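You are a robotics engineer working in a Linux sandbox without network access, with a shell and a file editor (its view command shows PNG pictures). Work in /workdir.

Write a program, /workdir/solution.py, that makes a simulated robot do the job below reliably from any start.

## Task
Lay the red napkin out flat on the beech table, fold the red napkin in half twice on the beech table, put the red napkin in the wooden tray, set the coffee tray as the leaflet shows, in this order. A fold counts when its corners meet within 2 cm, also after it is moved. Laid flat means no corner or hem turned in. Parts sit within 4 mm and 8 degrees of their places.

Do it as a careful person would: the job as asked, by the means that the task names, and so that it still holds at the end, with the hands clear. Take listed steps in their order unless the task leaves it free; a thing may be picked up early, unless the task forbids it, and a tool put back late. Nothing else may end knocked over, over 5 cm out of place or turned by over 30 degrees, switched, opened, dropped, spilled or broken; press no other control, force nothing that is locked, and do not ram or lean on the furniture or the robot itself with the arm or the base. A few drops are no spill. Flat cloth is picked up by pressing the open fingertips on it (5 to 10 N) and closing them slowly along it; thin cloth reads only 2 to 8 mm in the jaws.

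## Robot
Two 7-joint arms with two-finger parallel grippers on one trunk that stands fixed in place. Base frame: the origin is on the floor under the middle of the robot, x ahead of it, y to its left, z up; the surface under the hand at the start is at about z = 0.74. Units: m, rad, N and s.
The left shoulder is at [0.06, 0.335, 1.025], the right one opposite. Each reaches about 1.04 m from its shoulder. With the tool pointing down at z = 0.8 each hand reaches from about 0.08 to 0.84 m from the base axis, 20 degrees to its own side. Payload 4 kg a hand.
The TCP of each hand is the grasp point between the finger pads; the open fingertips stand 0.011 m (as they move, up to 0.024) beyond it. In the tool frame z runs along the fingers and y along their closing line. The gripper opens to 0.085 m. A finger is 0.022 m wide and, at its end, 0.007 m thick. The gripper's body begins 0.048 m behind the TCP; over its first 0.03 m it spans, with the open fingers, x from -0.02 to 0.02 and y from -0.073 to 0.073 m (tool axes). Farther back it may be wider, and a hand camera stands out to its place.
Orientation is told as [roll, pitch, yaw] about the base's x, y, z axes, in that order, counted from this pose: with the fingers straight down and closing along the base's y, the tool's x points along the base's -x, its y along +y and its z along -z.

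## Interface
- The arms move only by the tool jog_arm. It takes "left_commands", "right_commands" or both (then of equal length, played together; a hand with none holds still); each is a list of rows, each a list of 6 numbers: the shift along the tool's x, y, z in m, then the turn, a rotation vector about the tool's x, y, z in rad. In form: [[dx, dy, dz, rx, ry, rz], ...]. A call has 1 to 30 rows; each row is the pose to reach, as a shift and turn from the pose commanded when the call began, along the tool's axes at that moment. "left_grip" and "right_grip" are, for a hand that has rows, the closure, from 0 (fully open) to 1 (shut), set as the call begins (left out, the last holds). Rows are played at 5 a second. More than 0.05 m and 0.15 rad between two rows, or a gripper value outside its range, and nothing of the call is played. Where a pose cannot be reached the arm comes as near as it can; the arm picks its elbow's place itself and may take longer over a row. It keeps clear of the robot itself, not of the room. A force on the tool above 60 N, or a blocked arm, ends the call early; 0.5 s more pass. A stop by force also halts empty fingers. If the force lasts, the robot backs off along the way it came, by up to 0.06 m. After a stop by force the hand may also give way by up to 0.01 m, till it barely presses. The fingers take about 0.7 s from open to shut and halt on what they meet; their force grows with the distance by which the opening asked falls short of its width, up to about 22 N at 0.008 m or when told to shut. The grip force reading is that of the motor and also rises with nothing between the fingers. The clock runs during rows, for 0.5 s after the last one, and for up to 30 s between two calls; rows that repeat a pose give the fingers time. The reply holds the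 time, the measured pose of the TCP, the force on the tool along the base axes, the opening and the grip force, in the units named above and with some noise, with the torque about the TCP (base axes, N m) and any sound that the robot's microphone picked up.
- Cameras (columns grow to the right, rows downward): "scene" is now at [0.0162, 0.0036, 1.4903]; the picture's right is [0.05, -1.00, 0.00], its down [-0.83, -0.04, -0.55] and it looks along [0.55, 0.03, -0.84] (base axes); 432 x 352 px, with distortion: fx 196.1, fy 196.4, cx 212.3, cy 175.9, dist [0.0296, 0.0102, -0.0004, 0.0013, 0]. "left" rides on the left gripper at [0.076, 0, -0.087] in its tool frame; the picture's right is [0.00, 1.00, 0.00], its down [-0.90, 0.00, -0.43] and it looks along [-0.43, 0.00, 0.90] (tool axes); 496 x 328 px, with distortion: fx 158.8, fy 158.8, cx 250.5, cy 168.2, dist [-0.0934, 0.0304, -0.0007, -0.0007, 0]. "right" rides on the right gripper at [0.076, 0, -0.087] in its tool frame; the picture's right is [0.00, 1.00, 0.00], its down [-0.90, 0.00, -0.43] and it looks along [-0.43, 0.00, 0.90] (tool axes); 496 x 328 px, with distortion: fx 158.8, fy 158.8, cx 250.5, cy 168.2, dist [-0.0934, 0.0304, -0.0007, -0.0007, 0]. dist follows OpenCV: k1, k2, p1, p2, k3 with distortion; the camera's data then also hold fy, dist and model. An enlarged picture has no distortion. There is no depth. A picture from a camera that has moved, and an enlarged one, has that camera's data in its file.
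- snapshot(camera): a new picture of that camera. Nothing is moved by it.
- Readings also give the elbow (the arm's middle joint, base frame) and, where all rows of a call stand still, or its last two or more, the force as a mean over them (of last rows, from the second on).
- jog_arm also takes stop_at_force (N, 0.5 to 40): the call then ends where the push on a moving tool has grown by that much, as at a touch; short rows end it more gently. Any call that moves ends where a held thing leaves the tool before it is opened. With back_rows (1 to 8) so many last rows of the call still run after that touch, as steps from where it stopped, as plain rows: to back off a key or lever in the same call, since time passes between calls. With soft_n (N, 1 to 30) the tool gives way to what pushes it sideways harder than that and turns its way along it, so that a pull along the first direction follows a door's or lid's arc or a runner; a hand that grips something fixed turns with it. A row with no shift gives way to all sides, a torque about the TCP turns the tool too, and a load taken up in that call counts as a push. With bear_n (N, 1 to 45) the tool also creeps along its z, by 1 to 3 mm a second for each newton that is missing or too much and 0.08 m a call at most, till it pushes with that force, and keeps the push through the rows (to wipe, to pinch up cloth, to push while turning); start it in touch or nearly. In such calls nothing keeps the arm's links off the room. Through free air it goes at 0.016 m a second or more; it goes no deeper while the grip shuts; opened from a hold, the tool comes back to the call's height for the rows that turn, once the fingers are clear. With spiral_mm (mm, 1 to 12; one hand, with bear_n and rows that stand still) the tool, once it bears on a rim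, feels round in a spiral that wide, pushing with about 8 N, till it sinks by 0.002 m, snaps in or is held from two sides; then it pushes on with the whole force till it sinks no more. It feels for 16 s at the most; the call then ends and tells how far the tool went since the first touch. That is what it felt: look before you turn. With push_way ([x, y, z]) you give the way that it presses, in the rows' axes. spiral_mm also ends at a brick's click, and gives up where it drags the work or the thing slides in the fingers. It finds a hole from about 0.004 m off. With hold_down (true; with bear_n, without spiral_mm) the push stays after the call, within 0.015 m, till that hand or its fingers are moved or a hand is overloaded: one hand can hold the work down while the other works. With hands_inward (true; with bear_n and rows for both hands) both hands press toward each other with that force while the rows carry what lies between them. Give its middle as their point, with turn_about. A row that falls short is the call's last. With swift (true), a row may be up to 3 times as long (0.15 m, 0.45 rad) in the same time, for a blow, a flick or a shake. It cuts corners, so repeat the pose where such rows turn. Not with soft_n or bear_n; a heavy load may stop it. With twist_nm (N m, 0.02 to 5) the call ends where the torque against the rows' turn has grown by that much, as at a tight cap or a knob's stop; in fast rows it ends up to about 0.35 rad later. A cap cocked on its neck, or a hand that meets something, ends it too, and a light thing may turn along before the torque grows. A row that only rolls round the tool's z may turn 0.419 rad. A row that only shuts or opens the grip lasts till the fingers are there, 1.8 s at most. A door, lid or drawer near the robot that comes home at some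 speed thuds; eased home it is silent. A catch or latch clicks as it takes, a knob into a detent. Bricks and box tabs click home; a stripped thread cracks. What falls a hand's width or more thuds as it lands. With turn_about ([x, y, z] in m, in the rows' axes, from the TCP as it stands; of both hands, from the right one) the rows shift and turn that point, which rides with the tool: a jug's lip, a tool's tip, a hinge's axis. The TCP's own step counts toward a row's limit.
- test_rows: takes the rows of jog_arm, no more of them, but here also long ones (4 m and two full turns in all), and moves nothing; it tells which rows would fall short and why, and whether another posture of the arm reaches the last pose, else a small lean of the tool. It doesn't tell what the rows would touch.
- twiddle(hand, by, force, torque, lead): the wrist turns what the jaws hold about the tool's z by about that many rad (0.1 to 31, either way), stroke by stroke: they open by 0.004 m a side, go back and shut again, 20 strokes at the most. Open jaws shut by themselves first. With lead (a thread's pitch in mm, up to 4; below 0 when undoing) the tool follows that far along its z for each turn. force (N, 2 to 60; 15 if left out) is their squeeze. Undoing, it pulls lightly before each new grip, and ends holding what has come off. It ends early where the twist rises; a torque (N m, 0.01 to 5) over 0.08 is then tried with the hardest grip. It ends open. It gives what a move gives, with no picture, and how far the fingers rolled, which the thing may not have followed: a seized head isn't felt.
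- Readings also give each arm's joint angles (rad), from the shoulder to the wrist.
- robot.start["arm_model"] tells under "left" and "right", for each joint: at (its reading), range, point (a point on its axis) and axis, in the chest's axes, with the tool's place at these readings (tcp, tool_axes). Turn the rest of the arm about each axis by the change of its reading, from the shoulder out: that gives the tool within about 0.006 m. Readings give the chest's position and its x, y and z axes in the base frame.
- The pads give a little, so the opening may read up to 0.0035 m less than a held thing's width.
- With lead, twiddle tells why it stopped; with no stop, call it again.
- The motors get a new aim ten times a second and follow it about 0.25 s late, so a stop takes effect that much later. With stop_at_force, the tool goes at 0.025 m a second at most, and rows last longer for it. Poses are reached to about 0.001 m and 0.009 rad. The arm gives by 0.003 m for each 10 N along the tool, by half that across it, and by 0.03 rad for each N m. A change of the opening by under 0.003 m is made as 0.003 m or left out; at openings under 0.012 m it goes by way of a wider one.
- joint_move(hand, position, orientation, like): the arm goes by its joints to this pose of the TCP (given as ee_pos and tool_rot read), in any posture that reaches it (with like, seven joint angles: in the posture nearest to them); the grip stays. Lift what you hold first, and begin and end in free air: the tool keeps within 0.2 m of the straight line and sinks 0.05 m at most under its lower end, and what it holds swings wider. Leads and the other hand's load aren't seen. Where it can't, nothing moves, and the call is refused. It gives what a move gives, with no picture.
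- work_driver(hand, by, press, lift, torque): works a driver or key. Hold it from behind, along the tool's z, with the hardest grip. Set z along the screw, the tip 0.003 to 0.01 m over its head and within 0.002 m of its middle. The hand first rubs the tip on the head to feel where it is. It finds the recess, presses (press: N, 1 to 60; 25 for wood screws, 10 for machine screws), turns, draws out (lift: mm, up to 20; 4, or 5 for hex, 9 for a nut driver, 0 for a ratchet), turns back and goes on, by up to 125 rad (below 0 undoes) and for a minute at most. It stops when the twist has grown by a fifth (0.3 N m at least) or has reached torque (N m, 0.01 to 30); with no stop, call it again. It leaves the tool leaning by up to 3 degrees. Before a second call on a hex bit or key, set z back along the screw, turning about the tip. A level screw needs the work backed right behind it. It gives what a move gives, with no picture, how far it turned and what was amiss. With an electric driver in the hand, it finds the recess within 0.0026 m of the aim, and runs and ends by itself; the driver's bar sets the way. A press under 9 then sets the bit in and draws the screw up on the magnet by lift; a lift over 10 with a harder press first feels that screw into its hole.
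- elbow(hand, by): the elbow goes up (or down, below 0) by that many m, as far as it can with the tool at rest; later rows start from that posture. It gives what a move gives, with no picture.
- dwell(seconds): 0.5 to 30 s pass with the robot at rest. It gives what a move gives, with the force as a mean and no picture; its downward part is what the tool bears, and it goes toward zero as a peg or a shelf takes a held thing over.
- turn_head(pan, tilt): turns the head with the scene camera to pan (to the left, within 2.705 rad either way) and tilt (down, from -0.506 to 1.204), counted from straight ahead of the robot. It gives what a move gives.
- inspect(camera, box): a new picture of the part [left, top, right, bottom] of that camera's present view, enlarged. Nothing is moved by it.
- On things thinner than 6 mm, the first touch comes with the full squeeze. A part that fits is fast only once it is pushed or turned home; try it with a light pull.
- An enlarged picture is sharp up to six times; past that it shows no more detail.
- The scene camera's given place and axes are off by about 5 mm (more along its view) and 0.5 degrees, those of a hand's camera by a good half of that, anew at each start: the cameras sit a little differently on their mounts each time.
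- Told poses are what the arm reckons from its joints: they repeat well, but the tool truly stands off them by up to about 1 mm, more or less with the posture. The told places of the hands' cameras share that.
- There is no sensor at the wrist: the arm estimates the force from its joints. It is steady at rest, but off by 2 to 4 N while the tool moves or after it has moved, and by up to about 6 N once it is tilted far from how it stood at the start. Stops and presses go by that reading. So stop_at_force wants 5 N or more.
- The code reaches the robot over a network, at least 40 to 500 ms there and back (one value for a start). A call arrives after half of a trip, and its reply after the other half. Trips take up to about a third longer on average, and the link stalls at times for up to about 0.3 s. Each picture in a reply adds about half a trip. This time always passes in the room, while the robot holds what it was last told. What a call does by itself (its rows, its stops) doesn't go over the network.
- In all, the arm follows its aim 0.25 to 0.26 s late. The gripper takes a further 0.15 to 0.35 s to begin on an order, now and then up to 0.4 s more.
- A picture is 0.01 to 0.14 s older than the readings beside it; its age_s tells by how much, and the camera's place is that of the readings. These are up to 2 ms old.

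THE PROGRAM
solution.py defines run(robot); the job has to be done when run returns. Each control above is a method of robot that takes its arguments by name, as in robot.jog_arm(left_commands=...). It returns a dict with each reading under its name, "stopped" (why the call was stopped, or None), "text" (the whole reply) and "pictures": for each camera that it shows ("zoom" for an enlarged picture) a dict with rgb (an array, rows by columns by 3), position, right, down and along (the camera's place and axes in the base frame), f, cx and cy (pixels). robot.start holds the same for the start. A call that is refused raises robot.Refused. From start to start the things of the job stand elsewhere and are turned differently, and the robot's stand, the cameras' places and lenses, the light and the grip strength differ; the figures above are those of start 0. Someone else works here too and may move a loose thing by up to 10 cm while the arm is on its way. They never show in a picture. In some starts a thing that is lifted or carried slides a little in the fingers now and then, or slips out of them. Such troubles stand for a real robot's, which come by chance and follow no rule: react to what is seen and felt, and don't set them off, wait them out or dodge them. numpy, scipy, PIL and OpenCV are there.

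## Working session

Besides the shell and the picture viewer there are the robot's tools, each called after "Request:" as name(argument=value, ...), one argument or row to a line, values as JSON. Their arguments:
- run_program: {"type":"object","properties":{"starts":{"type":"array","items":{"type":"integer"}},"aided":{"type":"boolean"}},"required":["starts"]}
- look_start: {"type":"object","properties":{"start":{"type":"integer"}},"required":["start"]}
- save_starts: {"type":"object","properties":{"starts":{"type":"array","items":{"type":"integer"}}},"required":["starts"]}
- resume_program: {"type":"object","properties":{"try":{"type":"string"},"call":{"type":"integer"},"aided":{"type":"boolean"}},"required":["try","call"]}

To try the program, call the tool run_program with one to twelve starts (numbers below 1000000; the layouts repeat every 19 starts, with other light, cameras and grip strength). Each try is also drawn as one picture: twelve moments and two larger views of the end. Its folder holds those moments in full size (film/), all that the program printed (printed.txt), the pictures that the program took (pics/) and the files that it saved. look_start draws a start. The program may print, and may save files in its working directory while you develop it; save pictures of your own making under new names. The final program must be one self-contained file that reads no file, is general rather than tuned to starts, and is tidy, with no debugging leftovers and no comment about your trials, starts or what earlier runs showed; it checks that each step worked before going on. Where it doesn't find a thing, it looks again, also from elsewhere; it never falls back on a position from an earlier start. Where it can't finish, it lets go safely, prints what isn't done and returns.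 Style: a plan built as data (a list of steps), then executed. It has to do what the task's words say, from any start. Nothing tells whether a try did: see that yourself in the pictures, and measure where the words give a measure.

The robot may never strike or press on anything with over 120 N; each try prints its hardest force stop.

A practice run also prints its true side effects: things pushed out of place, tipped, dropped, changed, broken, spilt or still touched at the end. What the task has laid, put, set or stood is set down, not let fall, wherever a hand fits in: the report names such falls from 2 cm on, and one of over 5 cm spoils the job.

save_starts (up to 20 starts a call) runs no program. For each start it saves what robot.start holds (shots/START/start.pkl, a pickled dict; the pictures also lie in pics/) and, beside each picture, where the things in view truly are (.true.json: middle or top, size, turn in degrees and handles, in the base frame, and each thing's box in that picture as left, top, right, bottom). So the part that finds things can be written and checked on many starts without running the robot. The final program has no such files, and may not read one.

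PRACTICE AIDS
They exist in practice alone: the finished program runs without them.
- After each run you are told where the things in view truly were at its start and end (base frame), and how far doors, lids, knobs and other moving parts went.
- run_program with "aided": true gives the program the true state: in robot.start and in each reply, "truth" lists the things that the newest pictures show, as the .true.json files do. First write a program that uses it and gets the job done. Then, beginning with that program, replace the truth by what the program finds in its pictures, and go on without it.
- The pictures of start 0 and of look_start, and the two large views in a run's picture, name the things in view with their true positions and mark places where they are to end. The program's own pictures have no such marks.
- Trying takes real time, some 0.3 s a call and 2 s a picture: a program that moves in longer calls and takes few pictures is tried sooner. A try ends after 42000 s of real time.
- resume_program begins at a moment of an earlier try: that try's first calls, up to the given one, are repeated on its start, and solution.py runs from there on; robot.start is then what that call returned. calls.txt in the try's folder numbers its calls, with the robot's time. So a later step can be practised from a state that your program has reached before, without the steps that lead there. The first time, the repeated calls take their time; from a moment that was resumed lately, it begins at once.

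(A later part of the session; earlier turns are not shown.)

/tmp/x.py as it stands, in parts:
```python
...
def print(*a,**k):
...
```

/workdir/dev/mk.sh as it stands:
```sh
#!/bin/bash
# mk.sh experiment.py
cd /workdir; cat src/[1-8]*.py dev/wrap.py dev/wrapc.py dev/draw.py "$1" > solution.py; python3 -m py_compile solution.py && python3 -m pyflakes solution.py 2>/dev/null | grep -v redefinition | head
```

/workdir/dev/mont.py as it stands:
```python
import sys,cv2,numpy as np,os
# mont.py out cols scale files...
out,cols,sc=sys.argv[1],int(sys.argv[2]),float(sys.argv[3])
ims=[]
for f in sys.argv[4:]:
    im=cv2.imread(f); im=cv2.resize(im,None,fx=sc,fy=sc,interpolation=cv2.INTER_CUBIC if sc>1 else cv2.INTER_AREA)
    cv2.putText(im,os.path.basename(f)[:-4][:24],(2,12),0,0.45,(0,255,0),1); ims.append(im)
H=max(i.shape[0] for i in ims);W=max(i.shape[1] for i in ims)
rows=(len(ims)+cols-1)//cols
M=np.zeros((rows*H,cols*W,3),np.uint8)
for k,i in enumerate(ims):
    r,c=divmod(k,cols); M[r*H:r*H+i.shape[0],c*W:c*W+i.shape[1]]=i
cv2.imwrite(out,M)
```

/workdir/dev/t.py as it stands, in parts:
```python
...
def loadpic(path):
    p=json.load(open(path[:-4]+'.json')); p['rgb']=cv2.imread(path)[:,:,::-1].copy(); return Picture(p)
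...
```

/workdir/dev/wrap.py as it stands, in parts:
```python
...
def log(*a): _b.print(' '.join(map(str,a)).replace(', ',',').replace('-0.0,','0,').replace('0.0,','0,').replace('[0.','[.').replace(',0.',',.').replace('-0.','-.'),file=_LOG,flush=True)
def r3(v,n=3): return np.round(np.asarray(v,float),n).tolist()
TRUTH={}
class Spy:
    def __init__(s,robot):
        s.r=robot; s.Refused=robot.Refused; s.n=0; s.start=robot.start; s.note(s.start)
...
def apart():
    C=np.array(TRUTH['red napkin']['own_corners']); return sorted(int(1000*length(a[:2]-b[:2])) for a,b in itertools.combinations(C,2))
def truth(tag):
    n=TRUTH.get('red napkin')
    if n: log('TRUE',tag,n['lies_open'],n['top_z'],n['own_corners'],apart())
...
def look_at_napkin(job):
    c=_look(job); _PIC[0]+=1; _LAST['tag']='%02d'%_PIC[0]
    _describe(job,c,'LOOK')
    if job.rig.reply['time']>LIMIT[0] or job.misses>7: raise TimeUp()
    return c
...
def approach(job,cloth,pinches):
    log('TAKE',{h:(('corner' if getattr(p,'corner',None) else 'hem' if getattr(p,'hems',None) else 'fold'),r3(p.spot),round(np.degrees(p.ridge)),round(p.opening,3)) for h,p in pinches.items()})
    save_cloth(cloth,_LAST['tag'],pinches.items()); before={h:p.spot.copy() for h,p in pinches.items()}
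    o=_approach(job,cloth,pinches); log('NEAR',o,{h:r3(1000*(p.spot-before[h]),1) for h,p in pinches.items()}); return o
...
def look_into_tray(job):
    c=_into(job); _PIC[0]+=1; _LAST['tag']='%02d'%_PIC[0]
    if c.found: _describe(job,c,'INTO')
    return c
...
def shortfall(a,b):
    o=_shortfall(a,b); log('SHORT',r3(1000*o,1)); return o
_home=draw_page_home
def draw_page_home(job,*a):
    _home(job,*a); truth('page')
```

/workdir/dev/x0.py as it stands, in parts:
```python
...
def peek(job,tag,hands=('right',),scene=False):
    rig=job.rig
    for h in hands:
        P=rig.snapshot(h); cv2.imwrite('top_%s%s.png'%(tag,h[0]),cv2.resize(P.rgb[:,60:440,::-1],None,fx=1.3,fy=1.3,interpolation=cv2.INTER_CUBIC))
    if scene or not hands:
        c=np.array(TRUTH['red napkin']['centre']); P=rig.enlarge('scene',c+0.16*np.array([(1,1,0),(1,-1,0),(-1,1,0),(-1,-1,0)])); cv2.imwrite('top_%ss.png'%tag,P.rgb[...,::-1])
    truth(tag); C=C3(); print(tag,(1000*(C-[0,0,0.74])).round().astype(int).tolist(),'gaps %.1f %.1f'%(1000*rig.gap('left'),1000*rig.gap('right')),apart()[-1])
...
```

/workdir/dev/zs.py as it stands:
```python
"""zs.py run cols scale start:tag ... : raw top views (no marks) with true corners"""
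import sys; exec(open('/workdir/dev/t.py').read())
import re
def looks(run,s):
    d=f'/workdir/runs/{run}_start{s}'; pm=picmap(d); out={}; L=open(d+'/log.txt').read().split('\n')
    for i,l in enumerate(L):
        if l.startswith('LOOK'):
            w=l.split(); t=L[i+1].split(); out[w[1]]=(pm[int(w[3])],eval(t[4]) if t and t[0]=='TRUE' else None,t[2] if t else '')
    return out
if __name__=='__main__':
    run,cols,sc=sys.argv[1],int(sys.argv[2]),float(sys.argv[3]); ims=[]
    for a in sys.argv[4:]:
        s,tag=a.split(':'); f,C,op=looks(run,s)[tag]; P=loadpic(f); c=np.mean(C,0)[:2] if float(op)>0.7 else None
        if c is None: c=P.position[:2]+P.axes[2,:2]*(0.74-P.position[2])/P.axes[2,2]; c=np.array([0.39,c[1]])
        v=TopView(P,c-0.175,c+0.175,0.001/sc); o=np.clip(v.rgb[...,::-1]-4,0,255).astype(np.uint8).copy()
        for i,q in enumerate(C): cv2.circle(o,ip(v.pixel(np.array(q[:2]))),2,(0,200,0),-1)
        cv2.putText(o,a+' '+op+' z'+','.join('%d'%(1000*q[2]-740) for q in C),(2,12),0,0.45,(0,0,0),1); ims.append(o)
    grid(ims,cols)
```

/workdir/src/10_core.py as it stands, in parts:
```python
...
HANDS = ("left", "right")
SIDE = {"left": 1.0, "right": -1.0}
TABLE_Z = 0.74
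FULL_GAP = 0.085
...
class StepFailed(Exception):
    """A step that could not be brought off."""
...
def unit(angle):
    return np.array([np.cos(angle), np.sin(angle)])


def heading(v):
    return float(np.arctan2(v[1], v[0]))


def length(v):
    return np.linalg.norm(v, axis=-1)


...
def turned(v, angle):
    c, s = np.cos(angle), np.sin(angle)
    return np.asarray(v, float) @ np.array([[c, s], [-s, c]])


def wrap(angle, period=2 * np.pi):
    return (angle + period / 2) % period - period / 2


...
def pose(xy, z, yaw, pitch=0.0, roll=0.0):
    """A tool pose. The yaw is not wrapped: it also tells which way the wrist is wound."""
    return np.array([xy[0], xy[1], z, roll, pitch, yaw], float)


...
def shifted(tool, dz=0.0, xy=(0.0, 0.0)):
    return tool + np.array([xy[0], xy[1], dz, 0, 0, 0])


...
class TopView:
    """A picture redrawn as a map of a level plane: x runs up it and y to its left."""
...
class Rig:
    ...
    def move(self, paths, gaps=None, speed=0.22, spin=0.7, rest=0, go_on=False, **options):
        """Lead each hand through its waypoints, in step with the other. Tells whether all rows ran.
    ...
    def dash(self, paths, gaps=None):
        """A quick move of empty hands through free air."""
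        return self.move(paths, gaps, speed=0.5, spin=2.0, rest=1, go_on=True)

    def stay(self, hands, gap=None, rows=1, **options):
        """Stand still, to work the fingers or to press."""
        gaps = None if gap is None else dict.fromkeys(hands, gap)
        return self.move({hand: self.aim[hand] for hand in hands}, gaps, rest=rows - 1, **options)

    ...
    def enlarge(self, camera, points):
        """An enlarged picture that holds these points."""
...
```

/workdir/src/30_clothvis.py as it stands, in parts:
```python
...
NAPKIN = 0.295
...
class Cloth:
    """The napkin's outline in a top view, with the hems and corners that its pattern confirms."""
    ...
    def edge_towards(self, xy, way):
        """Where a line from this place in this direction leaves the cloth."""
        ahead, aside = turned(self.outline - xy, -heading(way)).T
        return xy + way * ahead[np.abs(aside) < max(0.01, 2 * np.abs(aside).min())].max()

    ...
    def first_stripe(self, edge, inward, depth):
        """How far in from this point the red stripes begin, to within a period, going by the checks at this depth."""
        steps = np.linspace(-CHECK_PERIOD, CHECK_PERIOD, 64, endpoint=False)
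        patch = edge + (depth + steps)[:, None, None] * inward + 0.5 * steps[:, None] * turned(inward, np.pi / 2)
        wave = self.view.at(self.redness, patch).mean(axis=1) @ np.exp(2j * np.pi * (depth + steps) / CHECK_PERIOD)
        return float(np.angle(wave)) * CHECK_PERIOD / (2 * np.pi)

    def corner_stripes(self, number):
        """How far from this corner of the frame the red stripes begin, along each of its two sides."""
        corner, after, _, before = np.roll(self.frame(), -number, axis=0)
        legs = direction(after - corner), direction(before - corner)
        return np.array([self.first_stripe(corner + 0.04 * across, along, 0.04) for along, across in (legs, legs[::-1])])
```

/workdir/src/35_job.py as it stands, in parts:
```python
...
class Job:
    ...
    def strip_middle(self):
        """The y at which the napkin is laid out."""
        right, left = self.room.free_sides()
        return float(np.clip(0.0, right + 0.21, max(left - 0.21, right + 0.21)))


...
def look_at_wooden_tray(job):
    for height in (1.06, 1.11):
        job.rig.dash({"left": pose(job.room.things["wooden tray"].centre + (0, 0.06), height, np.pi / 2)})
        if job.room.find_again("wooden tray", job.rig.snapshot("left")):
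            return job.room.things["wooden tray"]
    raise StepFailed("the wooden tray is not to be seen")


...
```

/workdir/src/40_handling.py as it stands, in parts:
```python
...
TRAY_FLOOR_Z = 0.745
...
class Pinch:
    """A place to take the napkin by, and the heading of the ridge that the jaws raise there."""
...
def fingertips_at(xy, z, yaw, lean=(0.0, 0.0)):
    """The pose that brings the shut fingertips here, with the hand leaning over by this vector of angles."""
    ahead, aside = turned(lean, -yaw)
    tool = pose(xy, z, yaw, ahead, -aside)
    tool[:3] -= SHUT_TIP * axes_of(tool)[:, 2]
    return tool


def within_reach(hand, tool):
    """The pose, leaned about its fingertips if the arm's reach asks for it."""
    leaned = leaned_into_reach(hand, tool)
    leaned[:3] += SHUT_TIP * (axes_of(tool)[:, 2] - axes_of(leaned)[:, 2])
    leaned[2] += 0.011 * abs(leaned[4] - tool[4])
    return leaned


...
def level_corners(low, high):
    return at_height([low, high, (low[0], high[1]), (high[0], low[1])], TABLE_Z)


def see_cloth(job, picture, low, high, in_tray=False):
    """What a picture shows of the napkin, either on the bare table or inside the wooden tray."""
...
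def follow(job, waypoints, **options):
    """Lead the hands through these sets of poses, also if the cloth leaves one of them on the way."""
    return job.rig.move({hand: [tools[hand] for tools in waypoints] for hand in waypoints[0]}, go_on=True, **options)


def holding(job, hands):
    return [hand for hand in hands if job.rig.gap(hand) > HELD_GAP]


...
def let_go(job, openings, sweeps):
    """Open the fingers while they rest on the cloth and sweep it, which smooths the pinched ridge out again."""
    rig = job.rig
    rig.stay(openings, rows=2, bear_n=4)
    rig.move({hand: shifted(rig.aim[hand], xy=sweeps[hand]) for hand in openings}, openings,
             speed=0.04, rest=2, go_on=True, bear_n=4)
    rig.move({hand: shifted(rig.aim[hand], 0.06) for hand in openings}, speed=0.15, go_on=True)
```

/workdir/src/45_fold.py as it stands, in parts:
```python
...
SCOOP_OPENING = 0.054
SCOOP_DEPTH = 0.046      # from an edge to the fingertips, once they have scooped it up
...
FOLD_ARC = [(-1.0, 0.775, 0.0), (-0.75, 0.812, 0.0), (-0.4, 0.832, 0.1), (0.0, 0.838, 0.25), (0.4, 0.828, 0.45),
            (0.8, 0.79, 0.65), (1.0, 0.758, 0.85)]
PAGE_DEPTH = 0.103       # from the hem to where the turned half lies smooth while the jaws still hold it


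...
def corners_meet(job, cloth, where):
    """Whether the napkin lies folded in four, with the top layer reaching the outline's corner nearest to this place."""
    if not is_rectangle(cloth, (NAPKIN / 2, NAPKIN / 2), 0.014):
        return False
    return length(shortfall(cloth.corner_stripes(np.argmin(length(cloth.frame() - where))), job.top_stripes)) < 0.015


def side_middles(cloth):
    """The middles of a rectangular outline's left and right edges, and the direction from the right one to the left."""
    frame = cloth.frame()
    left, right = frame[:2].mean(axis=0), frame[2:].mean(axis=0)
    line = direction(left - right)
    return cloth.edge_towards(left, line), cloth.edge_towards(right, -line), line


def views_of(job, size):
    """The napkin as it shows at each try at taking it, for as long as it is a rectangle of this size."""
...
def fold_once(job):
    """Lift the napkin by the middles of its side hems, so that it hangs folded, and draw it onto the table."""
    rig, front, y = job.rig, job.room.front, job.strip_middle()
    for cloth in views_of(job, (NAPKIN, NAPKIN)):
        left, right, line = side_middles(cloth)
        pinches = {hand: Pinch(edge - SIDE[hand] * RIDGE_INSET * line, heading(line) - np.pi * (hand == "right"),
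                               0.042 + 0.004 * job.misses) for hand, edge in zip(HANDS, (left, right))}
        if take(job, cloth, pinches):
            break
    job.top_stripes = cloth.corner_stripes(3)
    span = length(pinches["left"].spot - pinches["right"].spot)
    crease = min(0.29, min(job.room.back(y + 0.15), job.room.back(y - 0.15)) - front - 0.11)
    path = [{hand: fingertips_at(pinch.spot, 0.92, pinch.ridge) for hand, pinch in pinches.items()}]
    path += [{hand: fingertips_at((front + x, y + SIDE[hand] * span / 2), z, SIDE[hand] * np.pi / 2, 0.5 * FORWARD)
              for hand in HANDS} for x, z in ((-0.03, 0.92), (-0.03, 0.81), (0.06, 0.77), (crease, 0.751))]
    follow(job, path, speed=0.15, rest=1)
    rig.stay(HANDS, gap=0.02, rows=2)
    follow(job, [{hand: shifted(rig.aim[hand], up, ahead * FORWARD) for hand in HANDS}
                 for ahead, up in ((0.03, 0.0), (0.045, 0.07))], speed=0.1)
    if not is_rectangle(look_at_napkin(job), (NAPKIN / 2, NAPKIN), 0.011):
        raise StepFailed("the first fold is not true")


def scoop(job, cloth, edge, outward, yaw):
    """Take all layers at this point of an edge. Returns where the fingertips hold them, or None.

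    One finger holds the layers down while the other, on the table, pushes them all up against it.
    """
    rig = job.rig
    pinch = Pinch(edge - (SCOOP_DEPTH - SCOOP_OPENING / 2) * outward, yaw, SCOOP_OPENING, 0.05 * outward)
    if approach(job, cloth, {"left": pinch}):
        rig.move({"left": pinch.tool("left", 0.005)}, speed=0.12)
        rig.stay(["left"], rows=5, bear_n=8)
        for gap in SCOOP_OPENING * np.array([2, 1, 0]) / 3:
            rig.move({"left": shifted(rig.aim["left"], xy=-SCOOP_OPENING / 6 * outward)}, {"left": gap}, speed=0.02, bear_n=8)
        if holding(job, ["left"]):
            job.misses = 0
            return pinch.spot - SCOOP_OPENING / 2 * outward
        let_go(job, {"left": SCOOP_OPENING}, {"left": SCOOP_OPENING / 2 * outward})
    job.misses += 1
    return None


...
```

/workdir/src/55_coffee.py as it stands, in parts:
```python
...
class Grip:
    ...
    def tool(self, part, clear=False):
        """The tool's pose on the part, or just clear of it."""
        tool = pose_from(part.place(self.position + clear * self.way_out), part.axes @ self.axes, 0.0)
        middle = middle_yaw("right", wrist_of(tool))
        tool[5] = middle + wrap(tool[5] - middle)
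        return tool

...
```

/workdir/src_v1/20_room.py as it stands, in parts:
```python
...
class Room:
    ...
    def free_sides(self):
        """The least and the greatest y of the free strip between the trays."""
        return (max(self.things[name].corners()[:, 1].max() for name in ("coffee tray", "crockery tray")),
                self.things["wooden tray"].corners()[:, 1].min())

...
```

View /tmp/a.png

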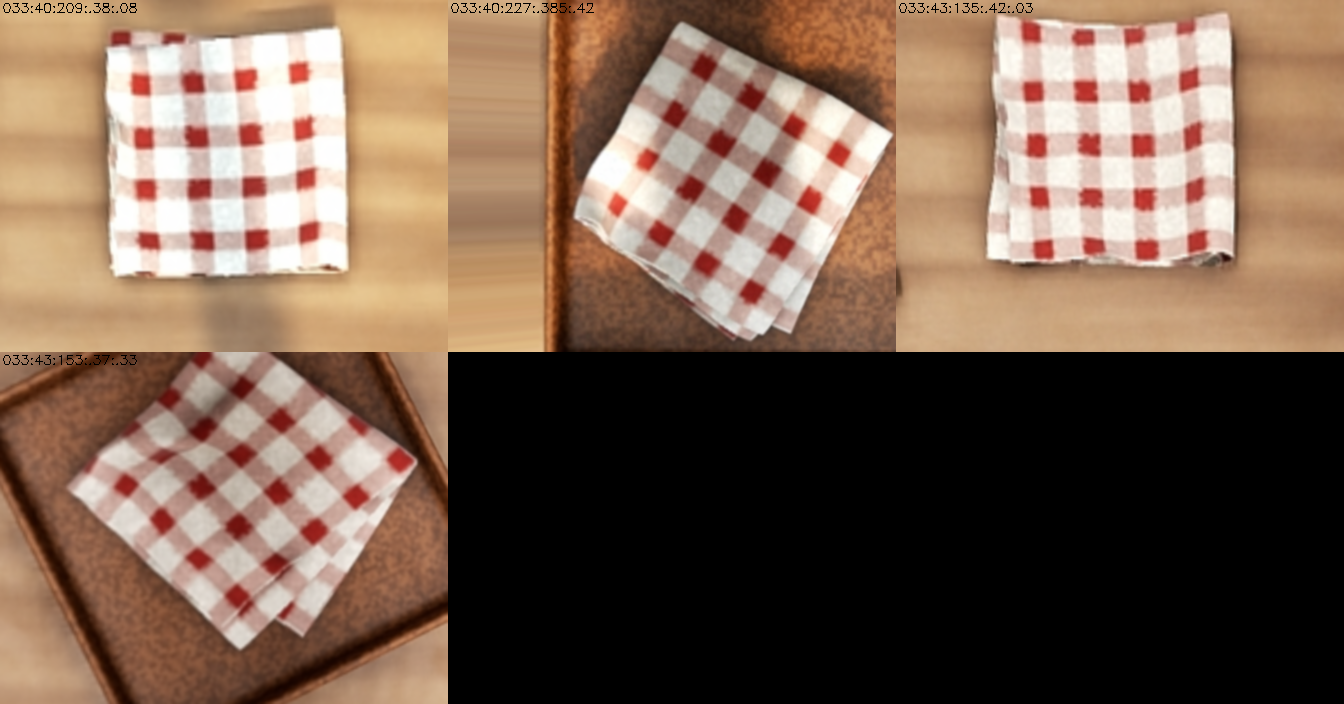

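View /tmp/b.png

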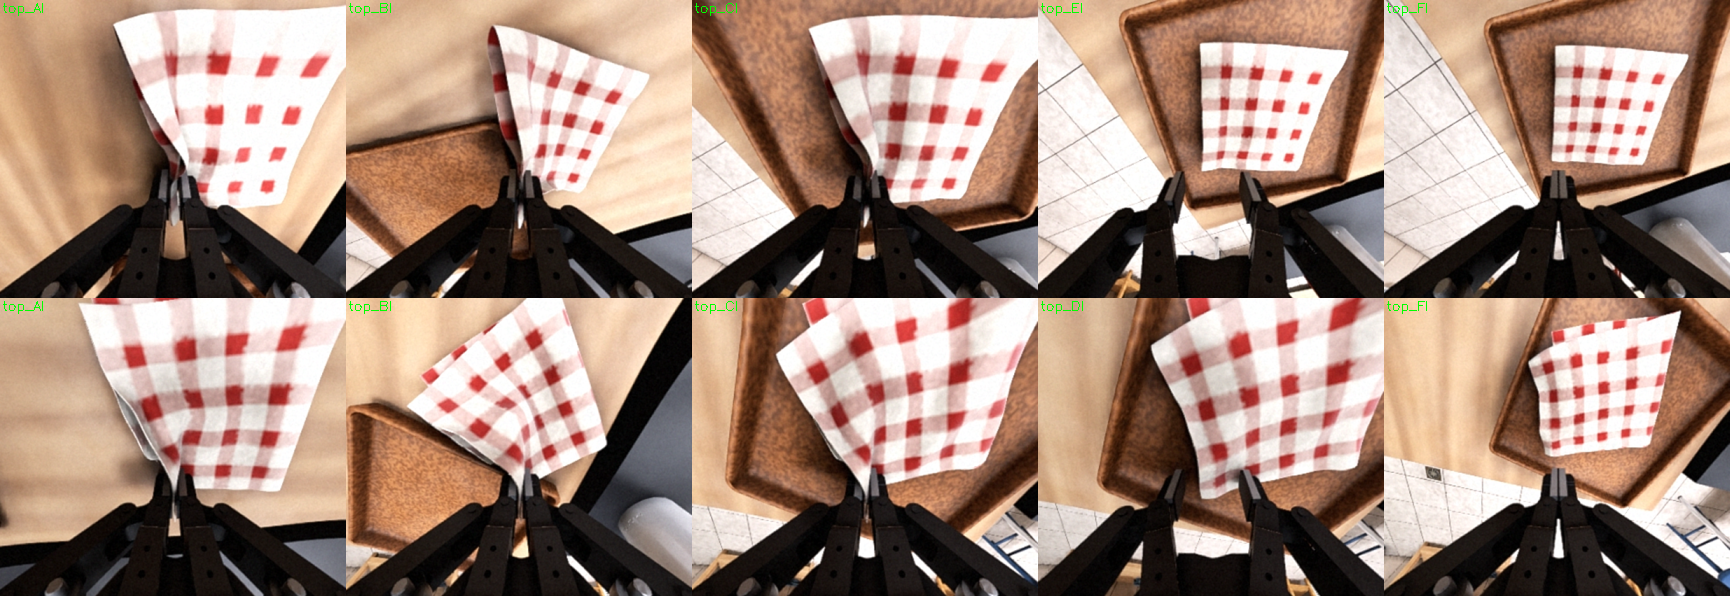

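```bash
cd /workdir; sed -n '/^def put_away/,/^# ---/p' runs/028_start33/solution.py | head -14 | cut -c1-170; for r in 018 019 020 021 022 023 024; do echo == $r; grep -h "^TRUE" runs/${r}_start33/log.txt | sed -E 's/\[\[.*\]\]//; s/TRUE //' | tr '\n' ';' | cut -c1-420; echo; done; ls runs/02[0-4]_start33/top_* | sed 's/runs.//; s/_start33.top//; s/.png//' | tr '\n' ' '
```

```text
def put_away(job):
    """Scoop the folded napkin up by its four corners, and tow it over the rim into the wooden tray."""
    rig, tray = job.rig, look_at_wooden_tray(job)
    for cloth in views_of(job, (NAPKIN / 2, NAPKIN / 2)):
        line = side_middles(cloth)[2]
        beside_corner = cloth.frame()[1] + 0.02 * turned(line, -np.pi / 2)
        tips = scoop(job, cloth, cloth.edge_towards(beside_corner, line), line)
        if tips is not None:
            break
    straight = heading(tray.centre - tips)
    travel = straight + np.clip(wrap(tray.yaw + np.pi / 4 - straight, np.pi / 2), -0.25, 0.35)
    end, yaw = tray.centre + 0.055 * unit(travel + 0.15), travel + np.pi / 4
    path = [fingertips_at(tips + 0.03 * line, 0.78, heading(line) + np.pi / 2 - 0.15)]
    path += [fingertips_at(end - back * unit(travel), z, yaw)
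== 018
01 0.26 0.763  [0,13,32,32,45,45];H1 0.22 0.775  [1,13,32,33,45,46];H2 0.07 0.902  [6,16,28,29,37,38];H3 0.23 0.778  [10,15,21,26,26,38];H4 0.27 0.763  [11,13,21,25,27,38];02 0.27 0.763  [11,13,21,25,27,38];T1 0.23 0.772  [11,13,22,25,28,38];T2 0.07 0.901  [5,19,36,37,37,39];T3 0.23 0.778  [7,11,18,26,27,37];T4 0.26 0.771  [11,12,21,24,26,35];

== 019
B 0.45 0.769  [1,7,285,286,287,288];C 0.31 0.852  [1,19,175,176,177,178];D 0.27 0.789  [2,22,58,60,72,74];E 0.27 0.785  [2,8,29,31,35,37];F 0.27 0.764  [2,8,8,13,17,18];G 0.27 0.764  [2,8,8,13,17,18];

== 020
I1 0.26 0.758  [1,5,6,6,7,7];I2 0.26 0.757  [1,5,6,6,7,7];I3 0.26 0.757  [2,5,7,7,7,8];01 0.26 0.757  [2,5,7,7,7,8];T1 0.21 0.776  [2,5,5,5,7,8];T2 0.09 0.906  [8,9,37,41,43,48];T3 0.22 0.785  [14,14,20,52,61,65];T4 0.25 0.775  [14,14,20,51,61,64];

== 021
T1 0.23 0.767  [1,3,3,4,6,7];T2 0.19 0.814  [2,2,2,5,5,7];T3 0.2 0.813  [2,2,3,5,6,8];T4 0.21 0.78  [2,2,2,5,5,7];T5 0.23 0.768  [3,4,8,9,10,11];T6 0.23 0.768  [3,4,8,9,10,11];

== 022
01 0.52 0.751  [0,1,295,295,296,296];

== 023
01 0.52 0.751  [0,1,295,295,296,296];02 0.27 0.761  [1,10,15,16,24,25];03 0.27 0.761  [1,10,15,16,24,25];04 0.27 0.761  [1,10,15,16,24,25];05 0.27 0.761  [1,10,15,16,24,25];06 0.26 0.765  [2,3,12,13,15,15];07 0.26 0.764  [2,3,11,13,14,15];

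== 024
Aa 0.27 0.761  [1,10,15,16,24,25];Ab 0.27 0.761  [1,10,15,16,24,25];Ba 0.27 0.759  [2,7,14,16,21,23];Bb 0.27 0.759  [2,8,14,16,22,23];Ca 0.27 0.759  [2,8,14,16,22,23];Cb 0.27 0.759  [2,8,14,16,22,23];

020_01 020_I1l 020_I2l 020_I3l 020_T1l 020_T2s 020_T3l 020_T4l 021_T1l 021_T2l 021_T3l 021_T4l 021_T5l 021_T6l 022_01 023_01 023_02 023_03 023_04 023_05 023_06 023_07 024_Aal 024_Abl 024_Bal 024_Bbl 024_Cal 024_Cbl 
```

```bash
cd /workdir; python3 dev/mont.py /tmp/b.png 5 0.6 runs/021_start33/top_T{1,2,3,4,6}l.png runs/020_start33/top_{I3l,T1l,T2s,T3l,T4l}.png; sed -n '/^def body/,$p' runs/021_start33/solution.py | cut -c1-200 | head -16;  sed -n '/^def body/,$p' runs/024_start33/solution.py | cut -c1-200 | head -14; grep -h "^TRUE" runs/023_start33/log.txt | cut -c1-130 | sed -n '5,6p'
```

```text
def body(job):
    tow(job,np.array([0.286,0.15]),Y,X,'T')
def body(job):
    rig=job.rig
    drag(job,np.array([0.352,0.09]),0.018*Y,5,'A')
    drag(job,np.array([0.31,0.10]),0.012*Y,5,'B')
    drag(job,np.array([0.352,0.10]),-0.012*Y,5,'C')
TRUE 05 0.27 0.761 [[.283,.128,.748],[.285,.138,.743],[.283,.154,.742],[.283,.153,.741]] [1,10,15,16,24,25]
TRUE 06 0.26 0.765 [[.404,.461,.754],[.407,.461,.754],[.419,.465,.746],[.418,.468,.746]] [2,3,12,13,15,15]
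```

View /tmp/b.png

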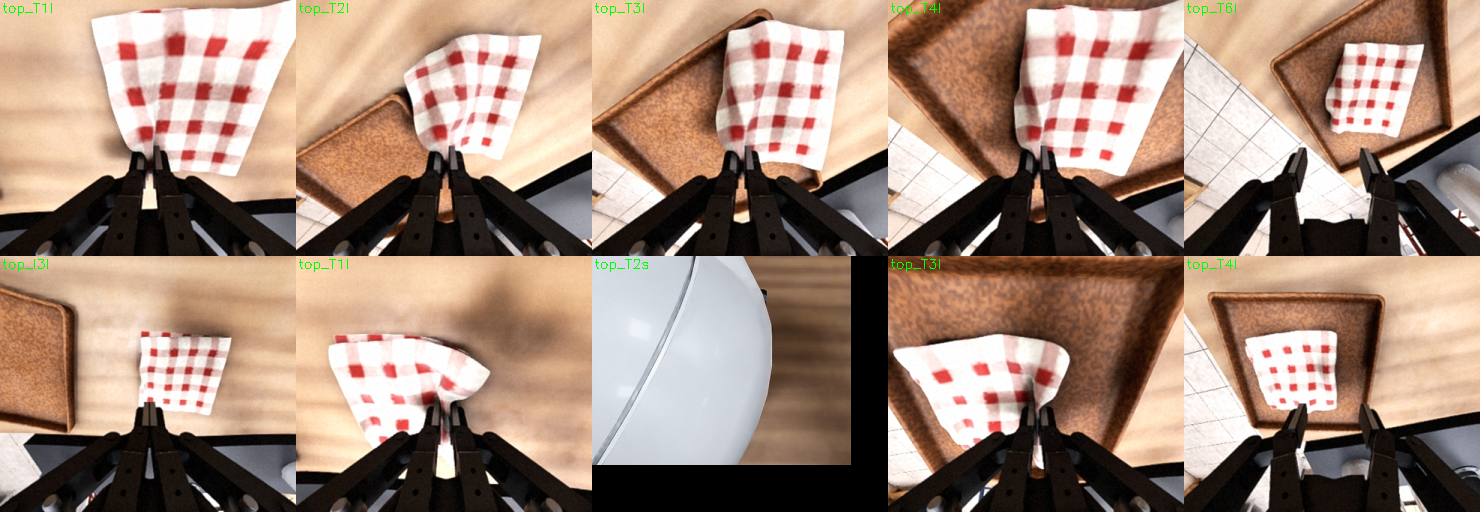

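```bash
cd /workdir; cp -r src old/src_033; python3 - <<'E'
s=open('src/45_fold.py').read()
a=s.index('def scoop(')
s=s[:a]+'''def scoop(job, hand, cloth, edge, outward):
    """Take all layers at this point of an edge. Returns where the fingertips hold them, or None.

    One finger holds the layers down while the other, on the table, pushes them all up against it.
    """
    rig = job.rig
    pinch = Pinch(edge - (SCOOP_DEPTH - SCOOP_OPENING / 2) * outward, across_yaw(hand, outward), SCOOP_OPENING, 0.05 * outward)
    if approach(job, cloth, {hand: pinch}):
        rig.move({hand: pinch.tool(hand, 0.005)}, speed=0.12)
        rig.stay([hand], rows=5, bear_n=8)
        for gap in SCOOP_OPENING * np.array([2, 1, 0]) / 3:
            rig.move({hand: shifted(rig.aim[hand], xy=-SCOOP_OPENING / 6 * outward)}, {hand: gap}, speed=0.02, bear_n=8)
        if holding(job, [hand]):
            job.misses = 0
            return pinch.spot - SCOOP_OPENING / 2 * outward
        let_go(job, {hand: SCOOP_OPENING}, {hand: SCOOP_OPENING / 2 * outward})
    job.misses += 1
    return None


def across_yaw(hand, line):
    """The yaw at which a hand's jaws close along this line, which runs about sideways."""
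    return SIDE[hand] * np.pi + wrap(heading(line) + np.pi / 2, np.pi)


def lead(job, hand, tools, **options):
    follow(job, [{hand: within_reach(hand, tool)} for tool in tools], **options)


def iron(job, hand, edges, outward, floor, lean=0.0):
    """Run the shut fingertips out to these edges, just over the folded napkin, to take out the ridge left by the jaws."""
    yaw, z = across_yaw(hand, outward), floor + 0.008 + FINGER_THICKNESS * np.sin(lean)
    for edge in edges:
        first, last = (fingertips_at(edge - inset * outward, z, yaw, lean * outward) for inset in (0.062, 0.014))
        job.rig.dash({hand: within_reach(hand, shifted(first, 0.045))}, {hand: 0.0})
        lead(job, hand, [first, last, last, shifted(last, 0.05)], speed=0.09)


def draw_page_home(job, hem, way, first_stripe):
    """Watch the turned half's stripes from above, and draw it on till its hem will come to lie on the hem below.

    Returns the middle of the hem below.
    """
    rig, forward = job.rig, turned(way, np.pi / 2)
    rig.dash({"left": pose(hem - 0.165 * way, 1.03, heading(-way))}, {"left": FULL_GAP})
    low, high = hem - (0.13, 0.06), hem + (0.13, 0.2)
    for look in range(2):
        cloth = see_cloth(job, rig.enlarge("left", level_corners(low, high)), low, high)
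        if not cloth.found:
            break
        if look == 0:
            ends = [cloth.edge_towards(hem + aside * forward, way) for aside in np.outer((1, -1), (0.035, 0.047, 0.06)).flat]
            hem = hem + way * np.clip(np.percentile((ends - hem) @ way, 25), -0.02, 0.02)
        short = shortfall(cloth.first_stripe(hem - PIN_ASIDE * forward, -way, PIN_DEPTH), first_stripe)
        if abs(short) < 0.003:
            break
        rig.move({"right": shifted(rig.aim["right"], xy=np.clip(short, -0.01, 0.02) * way)}, speed=0.05, rest=1, go_on=True)
    return hem


def fold_again(job):
    """Scoop up the folded strip's left end and turn it over like a page. The other hand pins it while the jaws let go."""
    rig = job.rig
    for cloth in views_of(job, (NAPKIN / 2, NAPKIN)):
        left, right, line = side_middles(cloth)
        tips = scoop(job, "right", cloth, left, line)
        if tips is not None:
            break
    way, nearer, radius = -line, turned(line, np.pi / 2), length(left - right) / 2 - SCOOP_DEPTH
    lead(job, "right", [fingertips_at(tips + (1 + part) * radius * way, z, across_yaw("right", way), lean * way)
                        for part, z, lean in FOLD_ARC], speed=0.12, rest=1)
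    hem = draw_page_home(job, tips + (2 * radius + SCOOP_DEPTH) * way, way, cloth.first_stripe(left, way, PIN_DEPTH))
    pin = fingertips_at(hem - PIN_DEPTH * way + PIN_ASIDE * nearer, TABLE_Z + 0.002 + FINGER_THICKNESS * np.sin(PIN_LEAN),
                        across_yaw("left", way), PIN_LEAN * line)
    rig.dash({"left": [shifted(pin, 0.16, 0.02 * line), shifted(pin, 0.055)]}, {"left": 0.0})
    lead(job, "left", [shifted(pin, 0.012)], speed=0.1)
    lead(job, "left", [pin], speed=0.025, rest=1)
    lean = FOLD_ARC[-1][2]
    for gap in (0.025, 0.05):
        rig.move({"right": shifted(rig.aim["right"], 0.0125 * np.sin(lean), -0.0125 * np.cos(lean) * way)}, {"right": gap},
                 speed=0.03, go_on=True)
    lead(job, "right", [shifted(rig.aim["right"], up, on * way) for up, on in ((0.003, 0.04), (0.06, 0.05))], speed=0.08)
    iron(job, "right", [hem, hem + 0.055 * nearer], way, TABLE_Z, lean=0.6)
    follow(job, [{hand: shifted(rig.aim[hand], 0.07) for hand in HANDS}], speed=0.1)
    if not corners_meet(job, look_at_napkin(job), hem + NAPKIN / 4 * nearer):
        raise StepFailed("the second fold is not true")


def put_away(job):
    """Scoop the folded napkin up by the middle of its last crease, and tow it over the rim into the wooden tray."""
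    rig, tray = job.rig, look_at_wooden_tray(job)
    for cloth in views_of(job, (NAPKIN / 2, NAPKIN / 2)):
        crease, _, line = side_middles(cloth)
        tips = scoop(job, "left", cloth, crease, line)
        if tips is not None:
            break
    straight = heading(tray.centre - tips)
    way = unit(straight + np.clip(wrap(tray.yaw - straight, np.pi / 2), -0.2, 0.2))
    end, yaw = tray.centre + (NAPKIN / 4 - SCOOP_DEPTH + 0.005) * way, across_yaw("left", way)
    path = [fingertips_at(tips + 0.03 * line, 0.785, across_yaw("left", line))]
    path += [fingertips_at(end - back * way, z, yaw)
             for back, z in ((0.19, 0.805), (0.1, 0.805), (0.035, 0.777), (0.0, TRAY_FLOOR_Z + 0.011))]
    lead(job, "left", path, speed=0.1, spin=0.5, rest=1)
    for gap in (0.016, 0.032, 0.048):
        rig.move({"left": shifted(rig.aim["left"], xy=0.008 * way)}, {"left": gap}, speed=0.025, go_on=True)
    rig.move({"left": shifted(rig.aim["left"], 0.06)}, speed=0.12, go_on=True)
    corner = end - 0.1 * way + NAPKIN / 4 * turned(way, np.pi / 2)
    if not corners_meet(job, look_into_tray(job), corner):
        iron(job, "left", [end + SCOOP_DEPTH * way], way, TRAY_FLOOR_Z)
        if not corners_meet(job, look_into_tray(job), corner):
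            raise StepFailed("the napkin does not lie folded in the wooden tray")
'''
s=s.replace("(0.8, 0.79, 0.65), (1.0, 0.758, 0.85)]","(0.75, 0.795, 0.62), (0.95, 0.758, 0.82)]")
s=s.replace("PAGE_DEPTH = 0.103       # from the hem to where the turned half lies smooth while the jaws still hold it\n",
"""# Where the turned half is watched and then pinned: how far from its hem, how far toward the robot from its middle.
PIN_DEPTH, PIN_ASIDE = 0.103, 0.02
PIN_LEAN = 0.65
FINGER_THICKNESS = 0.007
""")
s=s.replace("job.top_stripes = cloth.corner_stripes(3)","job.top_stripes = cloth.corner_stripes(0)")
s=s.replace("""    crease = min(0.29, min(job.room.back(y + 0.15), job.room.back(y - 0.15)) - front - 0.11)
""","")
s=s.replace("(crease, 0.751))]","(0.225, 0.751))]")
s=s.replace("rig, front, y = job.rig, job.room.front, job.strip_middle()\n","rig, front = job.rig, job.room.front\n    y = min(job.strip_middle() + 0.03, job.room.free_sides()[1] - 0.19)\n")
s=s.replace("(NAPKIN / 2, NAPKIN), 0.011)","(NAPKIN / 2, NAPKIN), 0.017)")
open('src/45_fold.py','w').write(s)
s=open('dev/wrap.py').read()
s=s.replace("""    _home(job,*a); truth('page')""","""    o=_home(job,*a); log('HEM',r3(a[0]),r3(o)); truth('page'); return o
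_iron=iron
def iron(job,*a,**k):
    if PEEK[0]: peek(job,'rel%d'%job.rig.robot.n,(a[0],))
    _iron(job,*a,**k)
PEEK=[0]""")
open('dev/wrap.py','w').write(s)
E
cat > dev/x1.py <<'E'
def body(job):
    rig=job.rig; PEEK[0]=1; job.top_stripes=np.array([-0.0146,0.006])
    for h in HANDS: rig.dash({h:rig.aim[h]},{h:FULL_GAP})
    for f in (fold_again,put_away):
        try: f(job); print(f.__name__,'ok',apart())
        except StepFailed as e: print(e,apart())
E
grep -h "^LOOK" runs/017_start33/log.txt | cut -c1-120; grep -h "^TRUE" runs/017_start33/log.txt | cut -c1-150 | tail -4;  cat dev/x0.py dev/x1.py > /tmp/x.py; dev/mk.sh /tmp/x.py; sed -n '84,87p' runs/017_start33/calls.txt | cut -c1-120; python3 - <<'E'
exec(open('/workdir/dev/t.py').read())
exec(open('/workdir/dev/zs.py').read().split('if __name__')[0].split('import re')[1])
import re
L=looks('017','33')
for t,(f,C,op) in L.items():
    if float(op)>0.95:
        v=TopView(loadpic(f),(0.2,-0.22),(0.62,0.24)); c=Cloth(v,v.xy[...,0]>0.21); print(t,op,c.corner_stripes(0),c.corner_stripes(3))
E
```

```text
LOOK 01 call 3 t 121.6 area 0.979 hem 0.95 sides [.289,.29,.29,.289] bulge 0.003 corners [([.526,.149],.95,1),([.236,.14
LOOK 02 call 14 t 141.7 area 0.504 hem 0.96 sides [.144,.292,.145,.291] bulge 0.006 corners [([.427,.147],.92,0),([.281,
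TRUE D 0.27 0.767 [[.289,.093,.754],[.292,.094,.756],[.282,.146,.742],[.283,.145,.741]] [1,3,51,52,52,53]
TRUE E 0.27 0.77 [[.289,.079,.761],[.29,.09,.747],[.283,.148,.747],[.285,.148,.741]] [2,11,58,58,69,69]
TRUE F 0.26 0.763 [[.286,.128,.758],[.29,.115,.757],[.288,.16,.742],[.288,.16,.741]] [0,13,32,32,45,45]
TRUE G 0.26 0.763 [[.286,.128,.758],[.29,.115,.757],[.288,.16,.742],[.288,.16,.741]] [0,13,32,32,45,45]
84 141.7 s jog_arm
85 141.8 s inspect
86 142.1 s inspect
87 145.8 s jog_arm
01 0.99 [-0.01600303  0.00503895] [-0.01451813 -0.01498109]
```

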